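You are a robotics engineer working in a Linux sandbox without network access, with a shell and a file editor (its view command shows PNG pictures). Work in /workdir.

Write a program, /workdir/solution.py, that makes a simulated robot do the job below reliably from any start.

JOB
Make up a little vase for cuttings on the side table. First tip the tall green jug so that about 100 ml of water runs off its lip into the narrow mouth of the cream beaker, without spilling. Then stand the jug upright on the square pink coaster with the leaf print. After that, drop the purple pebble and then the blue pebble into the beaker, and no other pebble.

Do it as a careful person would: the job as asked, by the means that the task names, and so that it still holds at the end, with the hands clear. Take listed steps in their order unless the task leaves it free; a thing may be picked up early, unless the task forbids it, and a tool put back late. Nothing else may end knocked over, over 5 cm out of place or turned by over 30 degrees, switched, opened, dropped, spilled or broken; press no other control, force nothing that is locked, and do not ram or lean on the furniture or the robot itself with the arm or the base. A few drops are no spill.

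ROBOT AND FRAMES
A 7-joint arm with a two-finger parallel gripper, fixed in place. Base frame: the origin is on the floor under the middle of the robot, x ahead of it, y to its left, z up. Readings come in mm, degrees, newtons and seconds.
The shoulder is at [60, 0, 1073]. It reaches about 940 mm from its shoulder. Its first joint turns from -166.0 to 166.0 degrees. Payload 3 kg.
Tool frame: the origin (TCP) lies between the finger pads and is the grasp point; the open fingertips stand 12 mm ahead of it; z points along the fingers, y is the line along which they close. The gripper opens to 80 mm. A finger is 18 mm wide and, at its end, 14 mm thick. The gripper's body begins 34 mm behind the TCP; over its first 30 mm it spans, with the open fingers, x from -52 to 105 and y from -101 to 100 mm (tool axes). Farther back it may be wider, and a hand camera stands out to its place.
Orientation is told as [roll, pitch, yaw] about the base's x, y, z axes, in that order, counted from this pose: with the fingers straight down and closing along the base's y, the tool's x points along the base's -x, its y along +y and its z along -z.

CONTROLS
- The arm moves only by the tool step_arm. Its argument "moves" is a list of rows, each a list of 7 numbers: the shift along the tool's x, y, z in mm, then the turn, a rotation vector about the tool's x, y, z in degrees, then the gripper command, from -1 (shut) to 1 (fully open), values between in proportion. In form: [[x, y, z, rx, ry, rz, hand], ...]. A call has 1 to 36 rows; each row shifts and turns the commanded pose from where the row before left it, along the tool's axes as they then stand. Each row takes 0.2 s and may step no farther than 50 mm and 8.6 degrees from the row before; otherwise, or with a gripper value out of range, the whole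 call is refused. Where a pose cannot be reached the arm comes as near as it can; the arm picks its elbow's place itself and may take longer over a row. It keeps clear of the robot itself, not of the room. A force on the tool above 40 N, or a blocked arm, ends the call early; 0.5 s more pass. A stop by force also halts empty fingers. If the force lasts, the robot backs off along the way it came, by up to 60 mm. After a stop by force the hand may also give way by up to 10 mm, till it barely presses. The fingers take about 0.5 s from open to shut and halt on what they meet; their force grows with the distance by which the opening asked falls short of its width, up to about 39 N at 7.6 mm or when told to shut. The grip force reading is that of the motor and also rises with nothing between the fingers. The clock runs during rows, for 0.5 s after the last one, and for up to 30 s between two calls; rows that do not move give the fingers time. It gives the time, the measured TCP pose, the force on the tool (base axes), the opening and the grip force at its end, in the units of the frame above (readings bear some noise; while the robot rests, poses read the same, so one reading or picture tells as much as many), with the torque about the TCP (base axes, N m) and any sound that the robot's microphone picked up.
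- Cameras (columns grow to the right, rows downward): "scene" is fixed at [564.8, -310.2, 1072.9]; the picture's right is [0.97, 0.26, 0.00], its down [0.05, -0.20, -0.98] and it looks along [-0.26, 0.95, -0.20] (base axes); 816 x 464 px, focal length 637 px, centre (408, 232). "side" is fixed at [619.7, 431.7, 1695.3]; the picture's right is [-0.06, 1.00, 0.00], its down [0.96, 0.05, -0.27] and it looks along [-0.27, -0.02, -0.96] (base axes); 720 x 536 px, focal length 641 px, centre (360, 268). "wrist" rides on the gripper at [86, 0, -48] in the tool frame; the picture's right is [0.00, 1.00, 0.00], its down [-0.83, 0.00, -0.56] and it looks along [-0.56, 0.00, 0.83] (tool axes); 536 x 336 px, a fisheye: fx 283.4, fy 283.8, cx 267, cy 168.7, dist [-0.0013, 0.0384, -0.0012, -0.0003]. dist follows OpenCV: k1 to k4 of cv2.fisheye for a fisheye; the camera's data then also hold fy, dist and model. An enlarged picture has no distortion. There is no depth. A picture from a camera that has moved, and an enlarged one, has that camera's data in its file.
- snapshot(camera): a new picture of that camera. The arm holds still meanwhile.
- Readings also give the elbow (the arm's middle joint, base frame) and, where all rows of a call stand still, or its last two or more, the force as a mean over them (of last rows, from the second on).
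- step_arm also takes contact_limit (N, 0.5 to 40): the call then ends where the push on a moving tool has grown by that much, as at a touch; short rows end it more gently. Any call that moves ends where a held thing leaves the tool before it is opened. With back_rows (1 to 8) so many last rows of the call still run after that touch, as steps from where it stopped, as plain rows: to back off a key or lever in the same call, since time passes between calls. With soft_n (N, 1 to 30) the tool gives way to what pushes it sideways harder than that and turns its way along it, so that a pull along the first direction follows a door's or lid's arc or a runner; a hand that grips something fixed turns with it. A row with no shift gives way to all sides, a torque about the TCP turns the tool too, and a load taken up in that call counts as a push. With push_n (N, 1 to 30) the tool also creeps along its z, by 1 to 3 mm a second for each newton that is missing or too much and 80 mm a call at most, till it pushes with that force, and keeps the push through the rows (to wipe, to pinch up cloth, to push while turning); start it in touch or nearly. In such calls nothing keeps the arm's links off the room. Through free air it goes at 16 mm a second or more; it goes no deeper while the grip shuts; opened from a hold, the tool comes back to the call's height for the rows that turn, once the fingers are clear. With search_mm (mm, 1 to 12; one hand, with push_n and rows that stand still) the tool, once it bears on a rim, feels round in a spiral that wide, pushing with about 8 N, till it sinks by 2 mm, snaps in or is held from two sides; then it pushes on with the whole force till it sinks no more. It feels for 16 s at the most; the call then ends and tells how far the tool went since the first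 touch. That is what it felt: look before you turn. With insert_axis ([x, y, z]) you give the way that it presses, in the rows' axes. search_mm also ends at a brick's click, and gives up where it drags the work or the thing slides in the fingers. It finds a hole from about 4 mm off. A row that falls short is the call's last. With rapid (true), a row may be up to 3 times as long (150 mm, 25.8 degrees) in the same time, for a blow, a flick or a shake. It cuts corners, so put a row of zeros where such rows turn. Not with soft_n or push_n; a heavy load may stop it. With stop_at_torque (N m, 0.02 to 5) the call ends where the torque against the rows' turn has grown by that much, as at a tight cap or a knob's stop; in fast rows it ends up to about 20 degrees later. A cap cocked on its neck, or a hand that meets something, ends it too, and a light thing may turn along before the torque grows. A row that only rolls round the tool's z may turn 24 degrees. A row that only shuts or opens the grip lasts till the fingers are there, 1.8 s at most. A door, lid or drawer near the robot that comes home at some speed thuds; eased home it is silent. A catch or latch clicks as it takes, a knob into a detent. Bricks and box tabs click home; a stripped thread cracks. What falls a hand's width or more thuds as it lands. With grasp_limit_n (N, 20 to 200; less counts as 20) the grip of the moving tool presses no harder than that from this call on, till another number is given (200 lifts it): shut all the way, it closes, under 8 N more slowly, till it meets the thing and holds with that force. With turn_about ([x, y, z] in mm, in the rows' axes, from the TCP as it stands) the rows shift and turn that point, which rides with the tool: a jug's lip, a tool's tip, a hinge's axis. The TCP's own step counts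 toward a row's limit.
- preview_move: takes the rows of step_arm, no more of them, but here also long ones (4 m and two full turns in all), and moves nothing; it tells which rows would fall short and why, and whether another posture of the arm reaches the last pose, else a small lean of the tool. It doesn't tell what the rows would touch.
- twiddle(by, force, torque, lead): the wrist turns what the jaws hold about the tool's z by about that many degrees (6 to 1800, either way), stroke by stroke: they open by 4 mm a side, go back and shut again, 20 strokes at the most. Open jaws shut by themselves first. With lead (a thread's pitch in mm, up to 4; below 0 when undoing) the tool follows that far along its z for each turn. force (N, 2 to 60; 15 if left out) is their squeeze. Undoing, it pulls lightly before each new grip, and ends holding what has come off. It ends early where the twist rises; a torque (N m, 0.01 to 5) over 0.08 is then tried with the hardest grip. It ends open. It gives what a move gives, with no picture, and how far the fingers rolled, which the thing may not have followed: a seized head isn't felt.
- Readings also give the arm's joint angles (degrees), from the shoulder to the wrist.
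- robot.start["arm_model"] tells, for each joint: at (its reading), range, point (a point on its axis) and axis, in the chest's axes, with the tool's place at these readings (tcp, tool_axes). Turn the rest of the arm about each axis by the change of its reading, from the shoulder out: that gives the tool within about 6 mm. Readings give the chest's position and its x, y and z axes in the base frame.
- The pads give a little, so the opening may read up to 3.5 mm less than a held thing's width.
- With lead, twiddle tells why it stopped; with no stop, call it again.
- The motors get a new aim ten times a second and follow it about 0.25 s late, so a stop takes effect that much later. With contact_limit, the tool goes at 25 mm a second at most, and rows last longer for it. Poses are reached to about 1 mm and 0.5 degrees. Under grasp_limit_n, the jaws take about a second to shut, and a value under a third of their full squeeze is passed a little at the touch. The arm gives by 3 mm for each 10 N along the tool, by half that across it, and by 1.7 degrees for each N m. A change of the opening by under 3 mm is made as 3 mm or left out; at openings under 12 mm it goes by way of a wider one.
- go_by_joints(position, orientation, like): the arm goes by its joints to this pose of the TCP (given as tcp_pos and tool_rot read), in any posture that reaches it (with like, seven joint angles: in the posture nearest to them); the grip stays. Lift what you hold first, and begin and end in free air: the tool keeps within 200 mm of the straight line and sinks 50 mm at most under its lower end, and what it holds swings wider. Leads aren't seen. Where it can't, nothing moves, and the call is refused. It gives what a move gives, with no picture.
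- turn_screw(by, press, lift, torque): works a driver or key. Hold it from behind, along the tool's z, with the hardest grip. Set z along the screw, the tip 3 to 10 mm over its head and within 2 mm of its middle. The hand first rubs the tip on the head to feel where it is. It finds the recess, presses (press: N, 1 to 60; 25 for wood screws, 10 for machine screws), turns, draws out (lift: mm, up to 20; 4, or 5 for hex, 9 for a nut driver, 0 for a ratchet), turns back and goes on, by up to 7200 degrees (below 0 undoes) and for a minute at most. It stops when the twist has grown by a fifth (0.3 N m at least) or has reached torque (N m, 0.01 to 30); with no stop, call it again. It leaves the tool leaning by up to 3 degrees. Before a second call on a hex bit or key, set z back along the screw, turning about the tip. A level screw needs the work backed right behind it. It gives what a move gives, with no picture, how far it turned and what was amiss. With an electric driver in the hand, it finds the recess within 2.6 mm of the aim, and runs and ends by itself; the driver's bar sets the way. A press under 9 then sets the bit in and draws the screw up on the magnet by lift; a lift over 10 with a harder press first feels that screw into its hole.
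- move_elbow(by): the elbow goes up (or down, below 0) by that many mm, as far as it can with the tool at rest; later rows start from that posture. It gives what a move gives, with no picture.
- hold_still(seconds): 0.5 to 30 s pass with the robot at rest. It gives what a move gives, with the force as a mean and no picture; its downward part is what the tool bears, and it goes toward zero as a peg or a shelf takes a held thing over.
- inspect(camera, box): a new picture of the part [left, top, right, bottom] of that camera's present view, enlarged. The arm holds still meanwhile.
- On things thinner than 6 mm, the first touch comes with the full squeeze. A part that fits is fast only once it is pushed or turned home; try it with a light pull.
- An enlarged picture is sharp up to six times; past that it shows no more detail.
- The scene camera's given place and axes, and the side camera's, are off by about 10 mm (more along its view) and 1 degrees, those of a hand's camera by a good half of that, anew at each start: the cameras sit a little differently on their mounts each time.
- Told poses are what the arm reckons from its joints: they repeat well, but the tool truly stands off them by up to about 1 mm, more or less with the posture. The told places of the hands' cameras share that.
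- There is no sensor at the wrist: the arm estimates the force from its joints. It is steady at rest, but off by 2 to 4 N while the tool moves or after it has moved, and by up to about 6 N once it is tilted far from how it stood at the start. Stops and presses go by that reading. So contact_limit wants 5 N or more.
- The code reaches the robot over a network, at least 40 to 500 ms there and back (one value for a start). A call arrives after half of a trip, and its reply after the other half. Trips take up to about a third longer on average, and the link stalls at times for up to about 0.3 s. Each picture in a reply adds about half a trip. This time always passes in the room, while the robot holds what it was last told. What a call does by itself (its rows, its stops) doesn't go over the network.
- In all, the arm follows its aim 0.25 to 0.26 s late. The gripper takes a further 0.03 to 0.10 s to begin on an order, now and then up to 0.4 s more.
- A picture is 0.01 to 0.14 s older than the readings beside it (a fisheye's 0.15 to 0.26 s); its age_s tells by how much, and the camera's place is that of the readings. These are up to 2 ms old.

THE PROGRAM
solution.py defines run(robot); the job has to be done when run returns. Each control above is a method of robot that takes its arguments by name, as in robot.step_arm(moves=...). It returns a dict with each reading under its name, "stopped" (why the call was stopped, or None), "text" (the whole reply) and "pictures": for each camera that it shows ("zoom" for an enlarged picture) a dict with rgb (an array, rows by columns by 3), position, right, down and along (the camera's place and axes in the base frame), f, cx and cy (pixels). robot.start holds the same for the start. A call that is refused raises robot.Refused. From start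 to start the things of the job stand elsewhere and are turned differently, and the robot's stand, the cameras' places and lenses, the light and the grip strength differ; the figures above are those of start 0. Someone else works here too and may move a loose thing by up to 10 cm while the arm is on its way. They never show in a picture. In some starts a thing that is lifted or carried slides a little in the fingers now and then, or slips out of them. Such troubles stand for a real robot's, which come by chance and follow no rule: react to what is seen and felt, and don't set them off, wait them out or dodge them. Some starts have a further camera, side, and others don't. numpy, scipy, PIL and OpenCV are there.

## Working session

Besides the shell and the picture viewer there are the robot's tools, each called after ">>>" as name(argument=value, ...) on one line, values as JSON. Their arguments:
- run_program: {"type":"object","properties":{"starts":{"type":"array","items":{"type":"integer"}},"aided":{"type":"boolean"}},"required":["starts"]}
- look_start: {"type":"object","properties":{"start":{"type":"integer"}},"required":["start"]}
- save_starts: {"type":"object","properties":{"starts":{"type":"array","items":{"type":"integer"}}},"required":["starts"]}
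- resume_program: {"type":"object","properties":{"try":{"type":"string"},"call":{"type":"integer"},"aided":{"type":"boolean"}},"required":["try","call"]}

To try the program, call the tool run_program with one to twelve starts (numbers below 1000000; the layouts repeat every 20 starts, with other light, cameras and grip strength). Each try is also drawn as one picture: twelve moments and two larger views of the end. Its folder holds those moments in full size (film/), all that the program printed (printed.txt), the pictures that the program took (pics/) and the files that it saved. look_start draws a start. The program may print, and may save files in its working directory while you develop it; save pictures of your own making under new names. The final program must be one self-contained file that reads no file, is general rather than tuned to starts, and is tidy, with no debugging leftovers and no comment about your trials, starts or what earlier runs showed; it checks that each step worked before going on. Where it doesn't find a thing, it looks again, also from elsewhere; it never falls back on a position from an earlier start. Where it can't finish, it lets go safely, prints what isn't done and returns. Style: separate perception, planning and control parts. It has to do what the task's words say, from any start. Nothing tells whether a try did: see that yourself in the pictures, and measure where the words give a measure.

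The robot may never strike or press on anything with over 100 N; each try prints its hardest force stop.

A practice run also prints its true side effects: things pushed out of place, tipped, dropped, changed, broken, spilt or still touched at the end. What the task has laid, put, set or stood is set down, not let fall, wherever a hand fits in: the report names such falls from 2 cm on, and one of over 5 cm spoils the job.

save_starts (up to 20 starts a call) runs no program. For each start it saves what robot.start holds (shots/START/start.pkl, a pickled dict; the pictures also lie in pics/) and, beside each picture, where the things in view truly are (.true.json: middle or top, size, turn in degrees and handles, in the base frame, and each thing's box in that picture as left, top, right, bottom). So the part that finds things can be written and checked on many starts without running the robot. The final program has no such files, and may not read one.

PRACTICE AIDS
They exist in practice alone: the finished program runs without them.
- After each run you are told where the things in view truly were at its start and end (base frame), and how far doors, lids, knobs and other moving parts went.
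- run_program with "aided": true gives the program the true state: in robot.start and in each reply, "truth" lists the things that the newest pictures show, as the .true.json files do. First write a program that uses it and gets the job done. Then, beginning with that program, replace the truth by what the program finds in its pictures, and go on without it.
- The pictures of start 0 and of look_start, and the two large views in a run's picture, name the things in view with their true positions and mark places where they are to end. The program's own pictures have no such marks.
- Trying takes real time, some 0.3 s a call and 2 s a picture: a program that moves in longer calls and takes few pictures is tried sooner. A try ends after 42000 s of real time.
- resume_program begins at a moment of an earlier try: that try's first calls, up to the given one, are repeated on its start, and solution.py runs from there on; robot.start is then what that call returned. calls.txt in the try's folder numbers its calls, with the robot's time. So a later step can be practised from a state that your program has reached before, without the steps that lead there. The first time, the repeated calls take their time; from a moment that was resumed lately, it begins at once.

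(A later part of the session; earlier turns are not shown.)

```bash
cd /workdir && cat dev/parts/a_base.py dev/parts/z_dev.py && cat dev/load.py && cat dev/weak.py dev/res.py dev/res_drop.py; cat dev/resvar.txt
```

```text
"""Pour 100 ml from the jug into the beaker, stand the jug on the coaster, drop in two pebbles.

Lengths are in mm, angles in degrees, and poses are 4 x 4 matrices in the robot's base frame.
"""
from contextlib import suppress

import cv2
import numpy as np
from scipy.ndimage import gaussian_filter1d, map_coordinates
from scipy.optimize import brentq
from scipy.spatial.transform import Rotation
from scipy.stats import trim_mean

# ---------------------------------------------------------------------------------------------
# Geometry and the shapes of the things
# ---------------------------------------------------------------------------------------------

AHEAD, LEFT, UP = np.eye(3)
TOOL_DOWN = np.diag([-1.0, 1.0, -1.0])

# The jug's frame: origin in the middle of its foot, x toward the handle. Profiles are (r, z).
JUG_WALL = np.array([[65.0, 0.5], [62.0, 80.5], [44.7, 170.2], [55.0, 230.0]])
JUG_INSIDE = np.array([[62.4, 3.0], [59.5, 80.5], [42.2, 170.2], [52.5, 230.0]])
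JUG_HANDLE = np.array([[70, 197], [96, 191], [105, 183], [111.5, 173], [109, 156], [98, 135], [81, 97]])
HANDLE_RADIUS = 6.3
HANDLE_ARM = np.array([0.891, 0.0, -0.454])  # the direction of its top arm
HANDLE_GRIP = np.array([91.1, 0.0, 179.4])
JUG_HEIGHT, JUG_RADIUS, JUG_SIDE_AREA = 230.0, 65.0, 24500.0
LIP = np.array([-55.0, 0.0, JUG_HEIGHT])
TOE = np.array([-JUG_RADIUS, 0.0, 0.0])

BEAKER_HEIGHT, BEAKER_RADIUS, BEAKER_MOUTH = 85.0, 38.0, 32.4
BEAKER_INSIDE = np.array([[26.7, 8.0], [31.0, 14.0], [33.7, 27.0], [33.4, 60.0], [32.4, 85.0]])
COASTER_HEIGHT, COASTER_SIDE = 5.0, 95.0
PEBBLE_SIZE = np.array([36.0, 27.0, 19.0])

TARGET_ML = 100.0


class Trouble(Exception):
    """A step did not work out."""


class FellShort(Trouble):
    """The arm did not get to a pose."""


def unit(v):
    return v / np.linalg.norm(v, axis=-1, keepdims=True)


def heading(degrees):
    a = np.radians(degrees)
    return np.stack([np.cos(a), np.sin(a), np.zeros_like(a)], axis=-1)


def bearing(v):
    return float(np.degrees(np.arctan2(v[1], v[0])))


def wrap(degrees):
    return (degrees + 180.0) % 360.0 - 180.0


def gap(a, b):
    """Distance between two points as seen from above."""
    return float(np.hypot(a[0] - b[0], a[1] - b[1]))


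def spin(vector):
    """Rotation matrix of a rotation vector in degrees."""
    return Rotation.from_rotvec(np.radians(vector)).as_matrix()


def spin_vector(matrix):
    return np.degrees(Rotation.from_matrix(matrix).as_rotvec())


def axes_from(z, x):
    z = unit(z)
    x = unit(x - z * (x @ z))
    return np.column_stack([x, np.cross(z, x), z])


def pose(axes, at, point=np.zeros(3)):
    """The pose with these axes that has its own `point` at the place `at`."""
    result = np.eye(4)
    result[:3, :3], result[:3, 3] = axes, at - axes @ point
    return result


def standing(at, yaw):
    return pose(spin(UP * yaw), at)


def apply(transform, points):
    return points @ transform[:3, :3].T + transform[:3, 3]


def inverse(transform):
    return np.linalg.inv(transform)


def shifted(transform, by):
    return pose(transform[:3, :3], place(transform) + by)


def backed(tool, distance):
    """The tool's pose drawn back along its fingers."""
    return shifted(tool, -distance * tool[:3, 2])


def between(start, end, part, pivot=np.zeros(3)):
    """The pose a part of the way from one pose to another, on which its point `pivot` goes straight."""
    turn = spin_vector(start[:3, :3].T @ end[:3, :3])
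    return pose(start[:3, :3] @ spin(turn * part), apply(start, pivot) * (1 - part) + apply(end, pivot) * part, pivot)


def place(transform):
    return transform[:3, 3]


def yaw_of(transform):
    return bearing(transform[:3, 0])


def tilt_of(transform):
    return float(np.degrees(np.arccos(np.clip(transform[2, 2], -1, 1))))


def volume(inside, level):
    """The ml that an upright vessel with the profile `inside` holds up to a level."""
    heights = np.linspace(inside[0, 1], level, 50)
    return float(np.pi * np.mean(np.interp(heights, inside[:, 1], inside[:, 0]) ** 2) * (level - inside[0, 1]) / 1000)




# ---- DEV HOOKS (not in the final program)
import pickle, sys, time, traceback
LOG=[]; NOTES=[]
def _who():
    f=sys._getframe(2); names=[]
    while f is not None:
        if f.f_code.co_name not in ('call','look','zoom','scene','look_down','<lambda>','run','_run','w','<genexpr>','<listcomp>') and 'solution' in f.f_code.co_filename+str(f.f_globals.get('__name__')) or f.f_globals is globals() and f.f_code.co_name not in ('call','look','zoom','scene','look_down','<lambda>','run','_run','w'): names.append(f.f_code.co_name)
        f=f.f_back
    return '/'.join(names[::-1])
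_call=Arm.call
def _logged(self,control,**a):
    r=_call(self,control,**a)
    if control in ('snapshot','inspect'):
        LOG.append(dict(tag=_who()+('/zoom' if control=='inspect' else ''),pic=list(r['pictures'].values())[0],cam=a['camera'],truth=r.get('truth'),tool=self.tool,t=self.readings['time_s'],
                        opening=self.opening,force=self.readings['gripper_force'],q=self.readings['joint angles'],held=JOB.held,mount=vars(JOB.eyes.mount),cast=JOB.eyes.cast,things={k.name:v.copy() for k,v in JOB.things.items()}))
    elif r['stopped']: print('STOP',_who(),r['time_s'],r['stopped'][:90])
    return r
Arm.call=_logged
_tinit=Trouble.__init__
def _t(self,*a): _tinit(self,*a); print('trouble@',_who(),round(JOB.arm.readings['time_s']),str(a[0])[:70])
Trouble.__init__=_t
_jinit=Job.__init__
def _j(self,robot):
    global JOB; JOB=self; _jinit(self,robot)
Job.__init__=_j
def note(**k): NOTES.append(dict(k,t=JOB.arm.readings['time_s'],n=len(LOG)))
def wrapm(cls,name,after):
    f=getattr(cls,name)
    def w(self,*a,**k):
        r=f(self,*a,**k); after(self,r,*a); return r
    setattr(cls,name,w)
wrapm(Job,'gauge_jug',lambda s,r:(note(kind='fill',ml=r),print('fill',round(r),len(s.things),end='; ')))
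wrapm(Job,'gauge_beaker',lambda s,r:(note(kind='level',ml=r[0]),print('lvl',round(r[0]),end='; ')))
wrapm(Job,'pour_portion',lambda s,r,w,t:r is not None and (note(kind='portion',tilts=r,wanted=w,ml=s.flow.ml),print('pour',round(s.flow.ml),round(w),round(r[0],1),round(r.max(),1),end='; ')))
_rg=Job.regrip
def _regrip(s): print('REGRIP',np.round(place(inverse(s.held))-s.pinch,1),end='; '); _rg(s)
Job.regrip=_regrip
wrapm(Job,'pebble_went_in',lambda s,r,*a:print('in',int(r),[(np.round(o[:2]).astype(int).tolist(),int(f)) for o,f in s.sunk],end='; '))
_run=run
def run(robot):
    try: _run(robot)
    except Exception: print(traceback.format_exc()[-900:])
    finally: pickle.dump((LOG,NOTES),open('dev.pkl','wb')); print('t',JOB.arm.readings['time_s'],'F',max(e['force'] for e in LOG))
import sys; sys.path.insert(0,'/workdir/dev')
from data import *
from mont import mont
for _p in ('a_base','b_perception','c_planning','d_control'): exec(compile(open(f'/workdir/dev/parts/{_p}.py').read(),_p,'exec'))
from PIL import Image
def V(e):
    v=View(e['pic'],e['tool'],e['cast']); v.camera=Mount(**e['mount']).camera(v); return v
def sheet(ims,n,name='m',size=None):
    if size: ims=[cv2.resize(i,size,interpolation=cv2.INTER_AREA) for i in ims]
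    ims=list(ims)+[np.zeros_like(ims[0])]*(-len(ims)%n)
    Image.fromarray(np.vstack([np.hstack(ims[i:i+n]) for i in range(0,len(ims),n)]).astype(np.uint8)).save(f'/workdir/tmp/{name}.png')
def dots(im,pts,c=(255,0,0),r=1):
    for p in pts.reshape(-1,2):
        if np.isfinite(p).all() and np.abs(p).max()<1e4: cv2.circle(im,tuple(int(round(x)) for x in p),r,c,-1)
# dev: weak grip on the jug; some slots dump the beaker instead of the pebbles
import os
def slot(name):
    for k in range(99):
        try: os.mkdir('/workdir/tmp/%s%d'%(name,k)); return k
        except FileExistsError: pass
WEAK=True
_grip=Arm.grip
def _g(self,opening,rows=4,**o):
    if opening==0 and JOB.sideways and WEAK: return _grip(self,0,9,grasp_limit_n=20)
    if opening==0: o['grasp_limit_n']=200
    return _grip(self,opening,rows,**o)
Arm.grip=_g
def dump(job):
    arm=job.arm; b=place(job.things[BEAKER]); out=job.planner.outward(b); P=job.planner
    v=job.look_down(b,300); job.eyes.zoom(v,b+UP*50,60)
    arm.set_opening(30); best=None
    at=np.r_[P.within_reach(b,540)[:2],job.table+400]
    for yaw in out+np.arange(120,331,30):
        t=hand_down(b+UP*74+heading(yaw+90)*34.3,yaw)
        if P.room(t,job.table,jug_posts(job.things[JUG]),30)<5: continue
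        for sg in (1,-1):
            q=P.posture(t,False)[0]; ps=[pose(t[:3,:3]@spin(AHEAD*sg*a),at) for a in range(0,121,10)]; m=99
            for p in ps: q,r=P.arm.solve(p,q); m=min(m,r)
            if best is None or m>best[0]: best=(m,t,ps)
    m,t,ps=best
    job.travel(shifted(t,UP*40)); arm.move(t,speed=50); arm.grip(0,6); arm.move(shifted(t,UP*290),ps[0],speed=120)
    with suppress(Trouble): arm.move(*ps[1:])
    arm.rest(2.0); print('DUMPED',round(m),arm.opening,[t.get('tilt') for t in arm.robot.snapshot(camera='wrist')['truth'] if 'beaker' in t['name']])
    job.table=None; raise Trouble('dev end')
_dp=Job.drop_pebble
def _drop(s,shape):
    if shape is PURPLE and slot('slot')%4==0: dump(s)
    _dp(s,shape)
Job.drop_pebble=_drop
_run2=run
def run(robot):
    if robot.start['time_s']<1: return _run2(robot)
    exec(open('/workdir/dev/res.py').read(),dict(globals(),robot=robot))
import __main__
G=Job.__init__.__globals__
k=slot('rslot'); dx,dy,mode=eval(open('/workdir/dev/resvar.txt').read())[k]
e=[x for x in pickle.load(open('/workdir/runs/032_start24/dev.pkl','rb'))[0] if x['t']<259][-1]
job=Job(robot); job.eyes.mount=Mount(**e['mount']); job.eyes.cast=e['cast']; job.arm.command=2*34/80-1
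job.things={s:e['things'][s.name] for s in (JUG,BEAKER,COASTER,PURPLE,BLUE,GREY) if s.name in e['things']}
job.table=place(job.things[BEAKER])[2]; job.planner.bound(place(job.things[COASTER]),60)
def ins(tr): return ' '.join('%d,%d,%d/%d'%(*(np.array(t['centre'])-[413,498,690]),t.get('tilt') or 0) for t in tr if 'pebble' in t['name'] and gap(t['centre'],[413,498])<36)
job.aim=np.array([dx,dy,0.]); _dp(job,PURPLE); s=sunk_pebble.dbg[1]
print((dx,dy,mode),'rel',ins(LOG[-3]['truth']),'>',ins(LOG[-1]['truth']),'seen',s[1][0][:2],int(s[1][1]),end=' ')
if mode=='top': job.aim=s[1][0]*11/max(11,np.linalg.norm(s[1][0]))
if mode=='mid': job.aim=np.zeros(3)
_dp(job,BLUE); print('rel',ins(LOG[-3]['truth']),'>',ins(LOG[-1]['truth']))
pickle.dump(([x for x in LOG if 'zoom' in x['tag']],[]),open('dev.pkl','wb'))
class J: pass
JOB=J(); Arm.call=_call; Trouble.__init__=_tinit
VAR=eval(open('/workdir/dev/resvar.txt').read()); k=slot('rslot'); dx,dy,dz,op=VAR[k]
arm=Arm(robot); arm.command=-1.0
t=shifted(arm.tool,np.array([dx,dy,0.])); arm.move(t,speed=30)
try: arm.move(shifted(t,UP*dz),speed=20,contact_limit=6)
except Trouble as e: print('touch')
p=place(arm.tool)-[413,498,690]
def seen(r): return ' '.join('%d,%d,%d/%d'%(*(np.array(t['centre'])-[413,498,690]),t.get('tilt') or 0) for t in r['truth'] if ('pebble' in t['name'] or 'beaker' in t['name']) and t['centre'][1]<540)
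_grip(arm,arm.opening+op,1); o=arm.opening; out=[]
for i in range(4):
    s=seen(robot.snapshot(camera='wrist')); robot.snapshot(camera='scene')
    if not out or s!=out[-1]: out.append(s)
_grip(arm,20,2); arm.move(shifted(arm.tool,UP*90)); arm.rest(0.5); s=seen(robot.snapshot(camera='wrist'))
print(VAR[k],np.round(p,1),o,' > '.join(out+[s]))
[(0,0,'auto'),(3,0,'auto'),(0,3,'auto'),(-3,0,'auto'),(0,-3,'auto'),(4,4,'auto'),(-4,4,'auto'),(-4,-4,'auto'),(4,-4,'auto'),(7,0,'auto'),(0,7,'auto'),(-7,0,'auto')]
```

```bash
cd /workdir && cat dev/parts/b_perception.py
```

```text
# ---------------------------------------------------------------------------------------------
# Perception
# ---------------------------------------------------------------------------------------------

MAP_STEP = 2.0
FLOOR_SHADE = 3.7  # how far the dark of the jug's floor reaches up its wall
WOOD_TINT = np.array([0.10, -0.11])  # redness and blueness of the table in white light


class View:
    """A picture and the camera that took it; `camera` is the told pose until it is corrected."""

    def __init__(self, picture, tool=None, cast=(0.0, 0.0)):
        self.rgb = picture["rgb"].astype(np.float32)
        axes = Rotation.from_matrix(np.column_stack([picture[key] for key in ("right", "down", "along")]))
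        self.camera = self.told = pose(axes.as_matrix(), np.array(picture["position"], dtype=float))
        self.tool = tool
        self.focal = np.array([picture["f"], picture.get("fy", picture["f"])])
        self.centre = np.array([picture["cx"], picture["cy"]])
        self.fisheye = np.r_[picture["dist"][::-1], 1.0] if picture.get("model") == "fisheye" else None
        red, green, blue = np.moveaxis(self.rgb, -1, 0)
        self.light = (red + green + blue) / 3
        self.redness = np.log((red + 8) / (green + 8)) - cast[0]
        self.blueness = np.log((blue + 8) / (green + 8)) - cast[1]

    def pixels(self, local):
        """Columns and rows of points in the camera's frame."""
        if self.fisheye is None:
            return self.centre + self.focal * local[..., :2] / np.maximum(local[..., 2:], 1e-3)
        off_axis = np.linalg.norm(local[..., :2], axis=-1, keepdims=True) + 1e-9
        angle = np.arctan2(off_axis, local[..., 2:])
        return self.centre + self.focal * local[..., :2] / off_axis * angle * np.polyval(self.fisheye, angle ** 2)

    def project(self, points):
        return self.pixels(apply(inverse(self.camera), points))

    def read(self, image, pixels):
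        """The image's values at these pixels; NaN outside it."""
        return map_coordinates(image.astype(np.float32), [pixels[..., 1], pixels[..., 0]], order=1, cval=np.nan)

    def at(self, image, points):
        return self.read(image, self.project(points))

    def box(self, point, radius):
        """The part of the picture that shows a ball round a point."""
        half = radius * self.focal[0] / np.linalg.norm(point - place(self.camera))
        corners = np.clip(self.project(point) + [[-half], [half]], 0, self.light.shape[::-1])
        return [int(v) for v in corners.ravel()]


def level_grid(middle, reach, step=MAP_STEP):
    """Points on a level square round `middle`: a picture read at them is a map seen from above."""
    steps = np.arange(-reach, reach + step / 2, step)
    return middle + steps[:, None, None] * LEFT + steps[None, :, None] * AHEAD


def ring(radius, z, count):
    """Points of a level circle, and the directions along it."""
    angles = np.arange(count) * 360.0 / count
    return heading(angles) * radius + UP * z, heading(angles + 90)


def along_path(corners, step):
    """Points along a line of straight pieces, clear of its corners, and the directions along it."""
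    points, directions = [], []
    for start, end in zip(corners, corners[1:]):
        count = max(1, int(np.linalg.norm(end - start) / step))
        points.append(start + np.outer((np.arange(count) + 0.5) / count, end - start))
        directions.append(np.tile(unit(end - start), (count, 1)))
    return np.vstack(points), np.vstack(directions)


class Shape:
    """The looks of a thing, in its own frame.

    `mask(view)` is an image that is high on the thing, `tone(view)` one in which its edge is measured.
    `top()` gives points and outward directions of the level outline, `height` above the table, by which
    it is searched for at the turns `yaws`. `outline(eye)` gives the points of its outline as seen from
    an eye, the directions along it and those outward across it.
    """
    yaws, reaches = [0.0], (5, 3, 2)

    def plausible(self, view, thing):
        return True


class JugShape(Shape):
    name, height = "green jug", JUG_HEIGHT
    handle = np.insert(JUG_HANDLE, 1, 0.0, axis=1)

    def mask(self, view):
        return np.clip((0.02 - view.redness) / 0.1, 0, 1)

    def tone(self, view):
        return view.rgb[..., 1] - view.rgb[..., 0]

    def top(self):
        points, _ = ring(JUG_WALL[-1, 0], 0, 48)
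        return points, unit(points)

    def covers(self, eye, points):
        """Whether the jug's body lies on the lines of sight through these points."""
        rays = unit(points - eye)
        on_ray = points[:, None] + rays[:, None] * np.r_[-250:-20:5, -20:20:0.5, 20:250:5][:, None]
        wall = np.interp(on_ray[..., 2], JUG_WALL[:, 1], JUG_WALL[:, 0], left=-1, right=-1)
        return (np.hypot(on_ray[..., 0], on_ray[..., 1]) < wall).any(axis=1)

    def body_outline(self, eye):
        profile, slopes = along_path(np.insert(JUG_WALL, 1, 0.0, axis=1), 6)
        cosines = (profile[:, 0] + slopes[:, 0] / slopes[:, 2] * (eye[2] - profile[:, 2])) / (gap(eye, UP) + 1e-6)
        grazed = np.abs(cosines) < 0.98
        curves = [ring(radius, z, 72) for radius, z in JUG_WALL[[0, 1, 3]]]
        for side in (-1, 1):
            out = heading(bearing(eye) + side * np.degrees(np.arccos(cosines[grazed])))
            curves.append([out * part[grazed, :1] + UP * part[grazed, 2:] for part in (profile, slopes)])
        points, along = (np.tile(np.vstack(part), (2, 1)) for part in zip(*curves))
        along[len(points) // 2:] *= -1
        across = unit(np.cross(along, points - eye))
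        keep = self.covers(eye, points - 1.5 * across) & ~self.covers(eye, points + 0.7 * across)
        return points[keep], along[keep], across[keep]

    def handle_outline(self, eye):
        tube, along = (np.tile(part, (2, 1)) for part in along_path(self.handle, 4))
        along[len(tube) // 2:] *= -1
        across = unit(np.cross(along, tube - eye))
        beside = unit(tube + (HANDLE_RADIUS + 2) * across - eye)
        keep = np.linalg.norm(np.cross(beside[:, None], tube - eye), axis=-1).min(axis=1) > HANDLE_RADIUS + 1
        keep &= ~self.covers(eye, tube + (HANDLE_RADIUS + 4) * across) & ~self.covers(eye, tube)
        return (tube + HANDLE_RADIUS * across)[keep], along[keep], across[keep]

    def outline(self, eye):
        return tuple(np.vstack(parts) for parts in zip(self.body_outline(eye), self.handle_outline(eye)))

    def handle_seen(self, view, jug):
        """The jug, turned to where the picture shows its handle."""
        tube, mask = along_path(self.handle, 6)[0], cv2.blur(self.mask(view), (5, 5))

        def score(turned):
            hidden = self.covers(apply(inverse(turned), place(view.camera)), tube)
            return np.where(hidden, 0.3, np.nan_to_num(view.at(mask, apply(turned, tube)))).mean()

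        return max((standing(place(jug), yaw) for yaw in range(0, 360, 3)), key=score)


class BeakerShape(Shape):
    """Known by the edge between its bright rim and its darker inside."""
    name, height, reaches = "cream beaker", BEAKER_HEIGHT, (4, 3, 2)

    def mask(self, view):
        return np.log(view.light + 8) * 2.5

    def tone(self, view):
        return 0.4 * view.light

    def top(self):
        points, _ = ring(BEAKER_MOUTH, 0, 48)
        return points, -unit(points)

    def outline(self, eye):
        points, along = ring(BEAKER_MOUTH, BEAKER_HEIGHT, 60)
        return points, along, unit(np.cross(along, points - eye))

    def plausible(self, view, thing):
        rim = apply(thing, ring(BEAKER_MOUTH + 1.5, BEAKER_HEIGHT, 30)[0])
        return np.mean((np.abs(view.at(view.redness, rim) - 0.03) < 0.09) & (view.at(view.blueness, rim) < 0.02)) > 0.5


class CoasterShape(Shape):
    name, height, yaws = "pink coaster", COASTER_HEIGHT, np.arange(0.0, 90.0, 5.0)
    border = along_path(heading(np.arange(45.0, 406.0, 90.0)) * COASTER_SIDE / np.sqrt(2), 7)

    def mask(self, view):
        return np.clip(np.minimum(view.redness - 0.12, view.blueness - 0.02) / 0.06, 0, 1)

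    def tone(self, view):
        return (view.rgb[..., 0] + view.rgb[..., 2]) / 2 - view.rgb[..., 1]

    def top(self):
        points, along = self.border
        return points, np.cross(along, UP)

    def outline(self, eye):
        points, along = self.border
        points = points + UP * self.height
        return points, along, -unit(np.cross(along, points - eye))


class PebbleShape(Shape):
    """`hue` is the sign of the redness that comes with the pebble's blueness, or 0 for one without colour."""
    height, yaws, reaches = PEBBLE_SIZE[2] / 2, np.arange(0.0, 180.0, 15.0), (6, 4, 4)

    def __init__(self, colour, hue):
        self.name, self.hue = colour + " pebble", hue

    def vivid(self, view):
        return ((view.blueness > 0.16) & (view.redness < 0.9 * view.blueness) & (view.light > 60)).astype(np.float32)

    def mask(self, view):
        vivid = self.vivid(view)
        amount, red = (cv2.GaussianBlur(part.astype(np.float32), (0, 0), 7) for part in (vivid, vivid * view.redness))
        if self.hue == 0:
            return np.clip((view.blueness - view.redness + 0.17) / 0.08, 0, 1) * (amount < 0.01)
        return np.clip((view.blueness + 0.06) / 0.15, 0, 1) * (amount > 0.02) * (self.hue * (red - 0.01 * amount) > 0)

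    def tone(self, view):
        return 150 * (view.blueness - 0.6 * view.redness * (self.hue <= 0))

    def top(self):
        points, _ = ring(1.0, 0, 32)
        return points * PEBBLE_SIZE / 2, unit(points / PEBBLE_SIZE)

    def outline(self, eye):
        half, middle = PEBBLE_SIZE / 2, UP * self.height
        axes = axes_from((eye - middle) / half, AHEAD)
        points, along = (part @ axes.T * half for part in ring(1.0, 0, 32))
        return points + middle, unit(along), -unit(np.cross(along, points + middle - eye))

    def plausible(self, view, thing):
        """It has its colour, and there is wood round it."""
        coloured = np.nan_to_num(view.at(self.vivid(view), level_grid(place(thing) + UP * self.height, 10))).mean()
        around = apply(thing, ring(27, 0, 60)[0])
        tints = np.column_stack([view.at(view.redness, around), view.at(view.blueness, around)])
        light = view.at(view.light, around)
        wood = (np.abs(tints - WOOD_TINT) < 0.1).all(axis=1) & (np.abs(light - np.roll(light, 1)) < 0.06 * light)
        return wood.mean() > 0.4 and (self.hue == 0 or coloured > 0.15)


JUG, BEAKER, COASTER = JugShape(), BeakerShape(), CoasterShape()
PEBBLES = PURPLE, BLUE, GREY = PebbleShape("purple", 1), PebbleShape("blue", -1), PebbleShape("grey", 0)


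def search(view, shape, middle, reach):
    """The pose of a standing shape within `reach` of `middle` whose top fits best, and a score up to 1."""
    margin = 36
    grid = level_grid(middle + UP * shape.height, reach + margin * MAP_STEP)
    flat = cv2.GaussianBlur(view.at(shape.mask(view), grid), (5, 5), 0.9)
    slopes = np.nan_to_num(np.array(np.gradient(flat))[::-1])
    slopes /= np.hypot(np.linalg.norm(slopes, axis=0), 0.08)
    size, best, best_score = len(grid) - 2 * margin, None, -1.0
    for yaw in shape.yaws:
        points, across = (part @ spin(UP * yaw).T for part in shape.top())
        score = np.zeros((size, size))
        for (column, row), (x, y) in zip(np.rint(points[:, :2] / MAP_STEP).astype(int) + margin, across[:, :2]):
            part = slopes[:, row:row + size, column:column + size]
            score -= (x * part[0] + y * part[1]) / len(points)
        if score.max() > best_score:
            row, column = np.unravel_index(score.argmax(), score.shape)
            best, best_score = standing(grid[row + margin, column + margin] - UP * shape.height, yaw), score.max()
    return best, best_score


def trace(view, shape, seen, reach):
    """Looks for edges within `reach` pixels of a shape's outline; `seen` is its pose in the camera's frame.

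    Gives the outline's points that have an edge, for each the plane through the camera in which that
    edge lies (scaled so that distances from it come in pixels), and how many points were in view.
    """
    points, along, across = shape.outline(place(inverse(seen)))
    rays, along, across = unit(apply(seen, points)), along @ seen[:3, :3].T, across @ seen[:3, :3].T
    steps = np.arange(-reach - 2, reach + 2.1, 0.5)
    pixels = view.pixels(rays[:, None] + across[:, None] * steps[:, None] / view.focal[0])
    tones, masks = (view.read(image, pixels) for image in (shape.tone(view), shape.mask(view)))
    in_view = np.isfinite(tones).all(axis=1)
    fall = -2 * gaussian_filter1d(np.nan_to_num(tones), 1.5, axis=1, order=1)
    fitting = np.clip(-20 * gaussian_filter1d(np.nan_to_num(masks), 2.5, axis=1, order=1), 0, 1)
    index = 3 + (np.clip(fall, 0, 12) * fitting * np.exp(-0.5 * (steps / (reach + 1)) ** 2))[:, 3:-3].argmax(axis=1)
    rows = np.arange(len(points))
    for _ in range(2):
        index = index - 1 + fall[rows[:, None], index[:, None] + [-1, 0, 1]].argmax(axis=1)
    before, peak, after = (fall[rows, index + step] for step in (-1, 0, 1))
    found = in_view & (peak > 2.0) & (peak >= np.maximum(before, after)) & (fitting[rows, index] > 0.3)
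    offset = steps[index] + 0.25 * (after - before) / np.maximum(2 * peak - before - after, 1e-6)
    planes = unit(np.cross(along, rays + across * offset[:, None] / view.focal[0])) * view.focal[0]
    return points[found], planes[found], int(in_view.sum())


def fit(pairs, model, spreads, reaches, first=None):
    """Fits outlines to edges. `pairs` are (view, shape); `model(x)` gives each shape's pose in its camera's frame.

    The unknowns x are expected within `spreads` of zero. The edges are looked for once for each of
    `reaches`, the first time at the poses `first` if they are given. Gives x and, for each pair, the
    share of its outline that lies on an edge.
    """
    x, spreads = np.zeros(len(spreads)), np.array(spreads, dtype=float)

    def misses(values):
        return [(unit(apply(seen, points)) * planes).sum(axis=1)
                for seen, (points, planes, _) in zip(model(values), traces)]

    for reach in reaches:
        traces = [trace(view, shape, seen, reach) for (view, shape), seen in zip(pairs, first or model(x))]
        first, miss = None, np.hstack(misses(x))
        slopes = np.column_stack([np.hstack(misses(x + step)) - miss for step in 0.01 * np.eye(len(x))]) / 0.01
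        change = np.zeros(len(x))
        for scale in reach * np.array([4, 1, 0.5, 0.25, 0.25]):
            weighted = slopes.T / (1 + ((miss + slopes @ change) / scale) ** 2)
            change = -np.linalg.solve(weighted @ slopes + np.diag(spreads ** -2), weighted @ miss + x / spreads ** 2)
        x = x + change
    hits = [(np.abs(miss) < reaches[-1] / 1.4).sum() for miss in misses(x)]
    return x, [hit / max(count, 25) for hit, (_, _, count) in zip(hits, traces)]


def moved(thing, x, y, z, turn):
    return standing(place(thing) + [x, y, z], yaw_of(thing) + turn)


def refine(view, shape, thing, rise=0.01, reaches=None):
    """The pose of a standing thing near `thing` that fits the picture, and the share of its outline seen there."""
    x, (share,) = fit([(view, shape)], lambda x: [inverse(view.camera) @ moved(thing, *x)], [10, 10, rise, 5],
                      reaches or shape.reaches)
    return moved(thing, *x), share


def locate(view, shape, near, reach, rises=(0.0,)):
    """A standing thing's pose within `reach` of the point `near`, or None; `rises` are heights to try."""
    thing, score = max((search(view, shape, near + UP * rise, reach) for rise in rises), key=lambda found: found[1])
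    if score < 0.35:
        return None
    if shape is JUG:
        thing = JUG.handle_seen(view, thing)
    thing, share = refine(view, shape, thing, rise=20.0 if len(rises) > 1 else 0.01)
    return thing if share > 0.6 and shape.plausible(view, thing) else None


def spot_jug(view):
    """Roughly where the jug stands, by the size of the largest smooth green patch in a view from the side."""
    smooth = cv2.GaussianBlur(view.light, (0, 0), 1.0)
    grain = cv2.blur(np.abs(cv2.Laplacian(smooth, cv2.CV_32F)) / (smooth + 20), (7, 7))
    grey = (np.abs(view.redness) < 0.2) & (np.abs(view.redness + view.blueness) < 0.1) & (np.abs(view.light - 165) < 70)
    redness, blueness = (cv2.blur(tint - np.median(tint[grey]), (3, 3)) for tint in (view.redness, view.blueness))
    green = (redness < -0.08) & (blueness < -0.02) & (blueness > -0.3)
    count, labels, stats, _ = cv2.connectedComponentsWithStats(
        cv2.erode((green & (grain < 0.012)).astype(np.uint8), np.ones((11, 11))))
    if count < 2 or stats[1:, cv2.CC_STAT_AREA].max() < 400:
        return None
    seed = (labels == 1 + stats[1:, cv2.CC_STAT_AREA].argmax()).astype(np.uint8)
    rows, columns = np.nonzero(cv2.dilate(seed, np.ones((25, 25))) & green)
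    ray = np.r_[(np.array([columns.mean(), rows.mean()]) - view.centre) / view.focal, 1.0]
    depth = view.focal[0] * np.sqrt(JUG_SIDE_AREA * np.linalg.norm(ray) / len(rows))
    return apply(view.camera, ray * depth) - UP * 0.47 * JUG_HEIGHT


def colour_cast(view, middle):
    """How much redder and bluer than in white light the table looks round a point on it."""
    grid = level_grid(middle, 140)
    tints = np.stack([view.at(view.redness, grid), view.at(view.blueness, grid)], axis=-1).reshape(-1, 2) - WOOD_TINT
    wood = (np.abs(tints) < 0.12).all(axis=1)
    return np.median(tints[wood], axis=0) if wood.mean() > 0.1 else np.zeros(2)


class Mount:
    """How the hand's camera truly sits, compared with what the robot tells.

    `shift` and `turn` are in the tool's axes; `offset` lies between the told places of camera and tool.
    """

    def __init__(self, shift=np.zeros(3), turn=np.zeros(3), offset=np.zeros(3)):
        self.shift, self.turn, self.offset = shift, turn, offset

    def camera(self, view):
        axes = view.tool[:3, :3]
        return pose(spin(axes @ self.turn) @ view.told[:3, :3], place(view.told) - self.offset + axes @ self.shift)


def calibrate(sightings):
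    """Fits the camera's mount, the table's height and the things' poses to sightings (view, shape, pose, key).

    Sightings with the same key show a thing at the same place. Gives the mount, the poses by key, and
    the share of each sighting's outline that agrees.
    """
    views = {sighting[0] for sighting in sightings}
    terms = np.vstack([np.hstack([np.eye(3), view.tool[:3, :3]]) for view in views] + [0.3 * np.eye(6)[:3]])
    apart = np.hstack([place(view.told) - place(view.tool) for view in views] + [np.zeros(3)])
    offset = np.linalg.lstsq(terms, apart, rcond=None)[0][:3]
    guesses = {key: thing for _, _, thing, key in reversed(sightings)}
    table = np.median([place(thing)[2] for _, _, thing, _ in sightings])

    def unpack(x):
        things = {key: moved(thing, dx, dy, table + x[6] - place(thing)[2], turn)
                  for (key, thing), (dx, dy, turn) in zip(guesses.items(), x[7:].reshape(-1, 3))}
        return Mount(x[:3], x[3:6], offset), things

    def model(x):
        mount, things = unpack(x)
        return [inverse(mount.camera(view)) @ things[key] for view, _, _, key in sightings]

    first = [inverse(view.camera) @ moved(thing, 0, 0, 0, 90 * round((yaw_of(guesses[key]) - yaw_of(thing)) / 90))
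             for view, _, thing, key in sightings]
    spreads = [8] * 3 + [1] * 3 + [30] + [20, 20, 5] * len(guesses)
    x, shares = fit([sighting[:2] for sighting in sightings], model, spreads, (3, 4, 2, 2), first)
    return (*unpack(x), shares)


def held_jug(view, held):
    """The jug's pose in the tool's frame, near the pose `held`, and the share of its outline seen there.

    The jug turns about the pinch and slides between the pads, but cannot move across them.
    """
    def slipped(x):
        return pose(spin(x[:3]), x[3:]) @ held

    tool = inverse(view.camera) @ view.tool
    x, (share,) = fit([(view, JUG)], lambda x: [tool @ slipped(x)], [2, 2, 2, 4, 0.15, 4], (24, 14, 8, 4, 2, 2, 2))
    return slipped(x), share


def wall_edge(view, vessel, inside, image, levels):
    """The height among `levels` at which an image falls most on a vessel's inner wall, and by how much.

    `inside` is the wall's profile. The edge is measured on the far side, where the eye sees it best.
    """
    eye = apply(inverse(vessel), place(view.camera))
    around = heading(bearing(-eye) + np.arange(-40.0, 40.0, 0.5))
    wall = around[:, None] * np.interp(levels, inside[:, 1], inside[:, 0])[:, None] + UP * levels[:, None]
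    tones = view.at(image, apply(vessel, wall))
    for radius, z in inside[-2:]:
        crossing = wall + (eye - wall) * (z - wall[..., 2:]) / (eye[2] - wall[..., 2:])
        tones[(np.hypot(crossing[..., 0], crossing[..., 1]) > radius - 1) & (wall[..., 2] < z)] = np.nan
    step = levels[1] - levels[0]
    strips = tones.reshape(-1, 10, len(levels)).mean(axis=1)
    fall = np.nan_to_num(-gaussian_filter1d(strips, 0.6 / step, axis=1, order=1, mode="nearest") * 1.5 / step)
    overall = gaussian_filter1d(fall.mean(axis=0), 0.6 / step)
    close = fall * (np.abs(levels - levels[overall.argmax()]) < 3)
    clear = close.max(axis=1) >= 0.5 * np.median(close.max(axis=1))
    return trim_mean(levels[close.argmax(axis=1)][clear], 0.2), close.max(axis=1).mean()


def jug_fill(view, jug):
    """The water in the standing jug in ml, from the strip of wet wall above its dark floor, or None."""
    floor, contrast = wall_edge(view, jug, JUG_INSIDE, -np.log(view.light), np.arange(-12.0, 20.0, 0.1))
    surface, wetness = wall_edge(view, jug, JUG_INSIDE, view.blueness, np.arange(floor + 6, floor + 50, 0.1))
    level = JUG_INSIDE[0, 1] + surface - floor + FLOOR_SHADE
    return volume(JUG_INSIDE, level) if min(contrast, 4 * wetness) > 0.03 else None


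def beaker_fill(view, beaker):
    """The water in the beaker in ml, from an enlarged view into it, or None."""
    beaker, share = refine(view, BEAKER, beaker, reaches=(14, 8, 5))
    if share < 0.5:
        return None
    surface, wetness = wall_edge(view, beaker, BEAKER_INSIDE, view.blueness - view.redness, np.arange(10.0, 78.0, 0.1))
    return volume(BEAKER_INSIDE, surface) if wetness > 0.04 else 0.0



def sunk_pebbles(view, beaker):
    """Up to two pebbles under the beaker's water, by their colour and their glinting edges in an enlarged view.

    Gives for each its offset from the beaker's middle and whether it lies flat.
    """
    beaker, _ = refine(view, BEAKER, beaker, reaches=(14, 8, 5))
    grid = level_grid(np.zeros(3), 45, 0.5)
    out = np.linalg.norm(grid, axis=-1)
    light, tint = (np.nan_to_num(view.at(cv2.GaussianBlur(image, (0, 0), 1.0), place(beaker) + UP * 14 + grid))
                   for image in (np.log(view.light + 8), view.redness + view.blueness))
    glint = cv2.GaussianBlur(np.clip((light - cv2.medianBlur(light, 5)) / 0.03, 0, 1) * (out < 33), (0, 0), 1.2)
    free, pebbles = out < 22, []

    def size(points, width, yaw):
        return np.linalg.norm(points @ spin(UP * yaw) / [PEBBLE_SIZE[0], width, 1], axis=-1) * 2

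    def match(width, yaw):
        sizes = size(level_grid(np.zeros(3), 24, 0.5), width, yaw)
        edge, core, halo = (part / part.sum() for part in (abs(sizes - 1) < 0.04, sizes < 0.9, abs(sizes - 1.2) < 0.1))
        score = (cv2.filter2D(glint, -1, edge - halo) + cv2.filter2D(tint, -1, core - halo)) * free
        return score.max(), width, yaw, grid.reshape(-1, 3)[score.argmax()]

    for _ in range(2):
        score, width, yaw, offset = max((match(width, yaw) for width in (27, 24, 20) for yaw in range(0, 180, 10)),
                                        key=lambda found: found[0])
        if score < 0.17:
            break
        pebbles.append((offset, width == PEBBLE_SIZE[1]))
        sizes = size(grid - offset, width, yaw)
        glint, free = glint * (sizes > 1.15), free & (sizes > 0.8)
    return pebbles
```

```bash
cd /workdir; ls; ls -d */055* 055* 2>/dev/null
```

```text
__pycache__
dev
pics
runs
shots
solution.py
start0
tmp
runs/055_start301
runs/055_start302
runs/055_start306
runs/055_start310
runs/055_start312
runs/055_start313
runs/055_start314
runs/055_start315
runs/055_start316
runs/055_start319
runs/055_start323
runs/055_start331
```

```bash
cd /workdir && for s in 302 306 310 319; do echo "=== $s"; cat runs/055_start$s/printed.txt | cut -c1-1500; ls runs/055_start$s | head -20; done
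```

```text
=== 302
fill 261 6; lvl 0; pour 261 72 81.5 89.5; lvl 70; pour 189 30 84.1 89.6; lvl 93; The beaker holds about 93 ml.
in 1 [([-5, 10], 1)]; in 1 [([16, 2], 0), ([-14, 3], 1)]; The job is done.
t 263.3 F 21.3
calls.txt
dev.pkl
film
film.png
pics
printed.txt
solution.py
=== 306
fill 250 6; lvl 0; pour 250 72 81.7 89.8; lvl 84; pour 175 16 85.2 89.6; lvl 104; The beaker holds about 104 ml.
in 1 [([2, -12], 1)]; in 1 [([3, -12], 1), ([-6, 8], 1)]; The job is done.
t 265.9 F 44.6
calls.txt
dev.pkl
film
film.png
pics
printed.txt
solution.py
=== 310
fill 211 6; lvl 0; pour 211 72 82.6 90.8; lvl 28; pour 164 72 82.4 90.9; lvl 47; pour 139 53 85.0 92.2; lvl 75; pour 111 25 84.8 90.1; lvl 76; REGRIP [ 0.1 -2.7 -0.1]; lvl 76; pour 118 24 87.0 92.2; lvl 91; The beaker holds about 91 ml.
in 1 [([-4, 2], 0), ([10, -4], 0)]; STOP drop_pebble/take_pebble/move/follow/drive 465.9 stopped in row 3: the held thing left the tool; the commanded pose is now the measured one
trouble@ drop_pebble/take_pebble/move/follow/drive 466 stopped in row 3: the held thing left the tool; the commanded pose is 
trouble@ drop_pebble/take_pebble/find 490 the blue pebble is not to be seen
trouble@ drop_pebble/take_pebble/find 519 the blue pebble is not to be seen
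trouble@ drop_pebble/take_pebble/find 547 the blue pebble is not to be seen
trouble@ drop_pebble/take_pebble/find 576 the blue pebble is not to be seen
trouble@ drop_pebble/take_pebble/find 605 the blue pebble is not to be seen
trouble@ drop_pebble/take_pebble/find 633 the blue pebble is not to be seen
trouble@ drop_pebble/take_pebble/find 662 the blue pebble is not to be seen
trouble@ drop_pebble 664 the blue pebble is not to be seen
Stopped: the blue pebble is not to be seen. Not done: drop the blue pebble into the beaker.
t 665.4 F 22.7
calls.txt
dev.pkl
film
film.png
pics
printed.txt
solution.py
=== 319
fill 261 6; lvl 0; REGRIP [ 0.4 -7.3 -0.8]; trouble@ pour/_regrip/regrip/put_jug/check_hold 116 the jug is not safely in the hand
Stopped: the jug is not safely in the hand. Not done: pour about 100 ml into the beaker; stand the jug on the coaster; drop the purple pebble into the beaker; drop the blue pebble into the beaker.
trouble@ withdraw/check_hold 118 the jug is not safely in the hand
STOP withdraw/move/follow/drive 119.4 stopped in row 1: the force on the tool changed by as much as was asked; the commanded pos
trouble@ withdraw/move/follow/drive 119 stopped in row 1: the force on the tool changed by as much as was aske
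t 123.9 F 21.1
calls.txt
dev.pkl
film
film.png
pics
printed.txt
solution.py
```

```bash
cd /workdir && tail -n 45 runs/055_start302/calls.txt | cut -c1-260
```

```text
110 193.9 s snapshot
111 199.4 s step_arm
112 200.8 s hold_still
113 201.1 s snapshot
114 202.9 s step_arm
115 204.3 s hold_still
116 204.6 s snapshot
117 206.9 s step_arm
118 208.9 s step_arm
119 210.3 s step_arm
120 213.2 s step_arm
121 214.6 s hold_still
122 214.9 s snapshot
123 216.7 s step_arm
124 218.1 s hold_still
125 218.4 s snapshot
126 220.2 s step_arm
127 223.7 s step_arm
128 225.0 s hold_still
129 225.3 s snapshot
130 225.8 s inspect
131 228.7 s step_arm
132 230.0 s hold_still
133 230.3 s snapshot
134 234.6 s step_arm
135 235.9 s hold_still
136 236.2 s snapshot
137 238.1 s step_arm
138 239.4 s hold_still
139 239.7 s snapshot
140 242.2 s step_arm
141 244.2 s step_arm
142 245.7 s step_arm
143 248.6 s step_arm
144 249.9 s hold_still
145 250.2 s snapshot
146 252.1 s step_arm
147 253.4 s hold_still
148 253.7 s snapshot
149 255.8 s step_arm
150 259.2 s step_arm
151 260.6 s hold_still
152 260.9 s snapshot
153 261.4 s inspect
154 263.3 s step_arm
```

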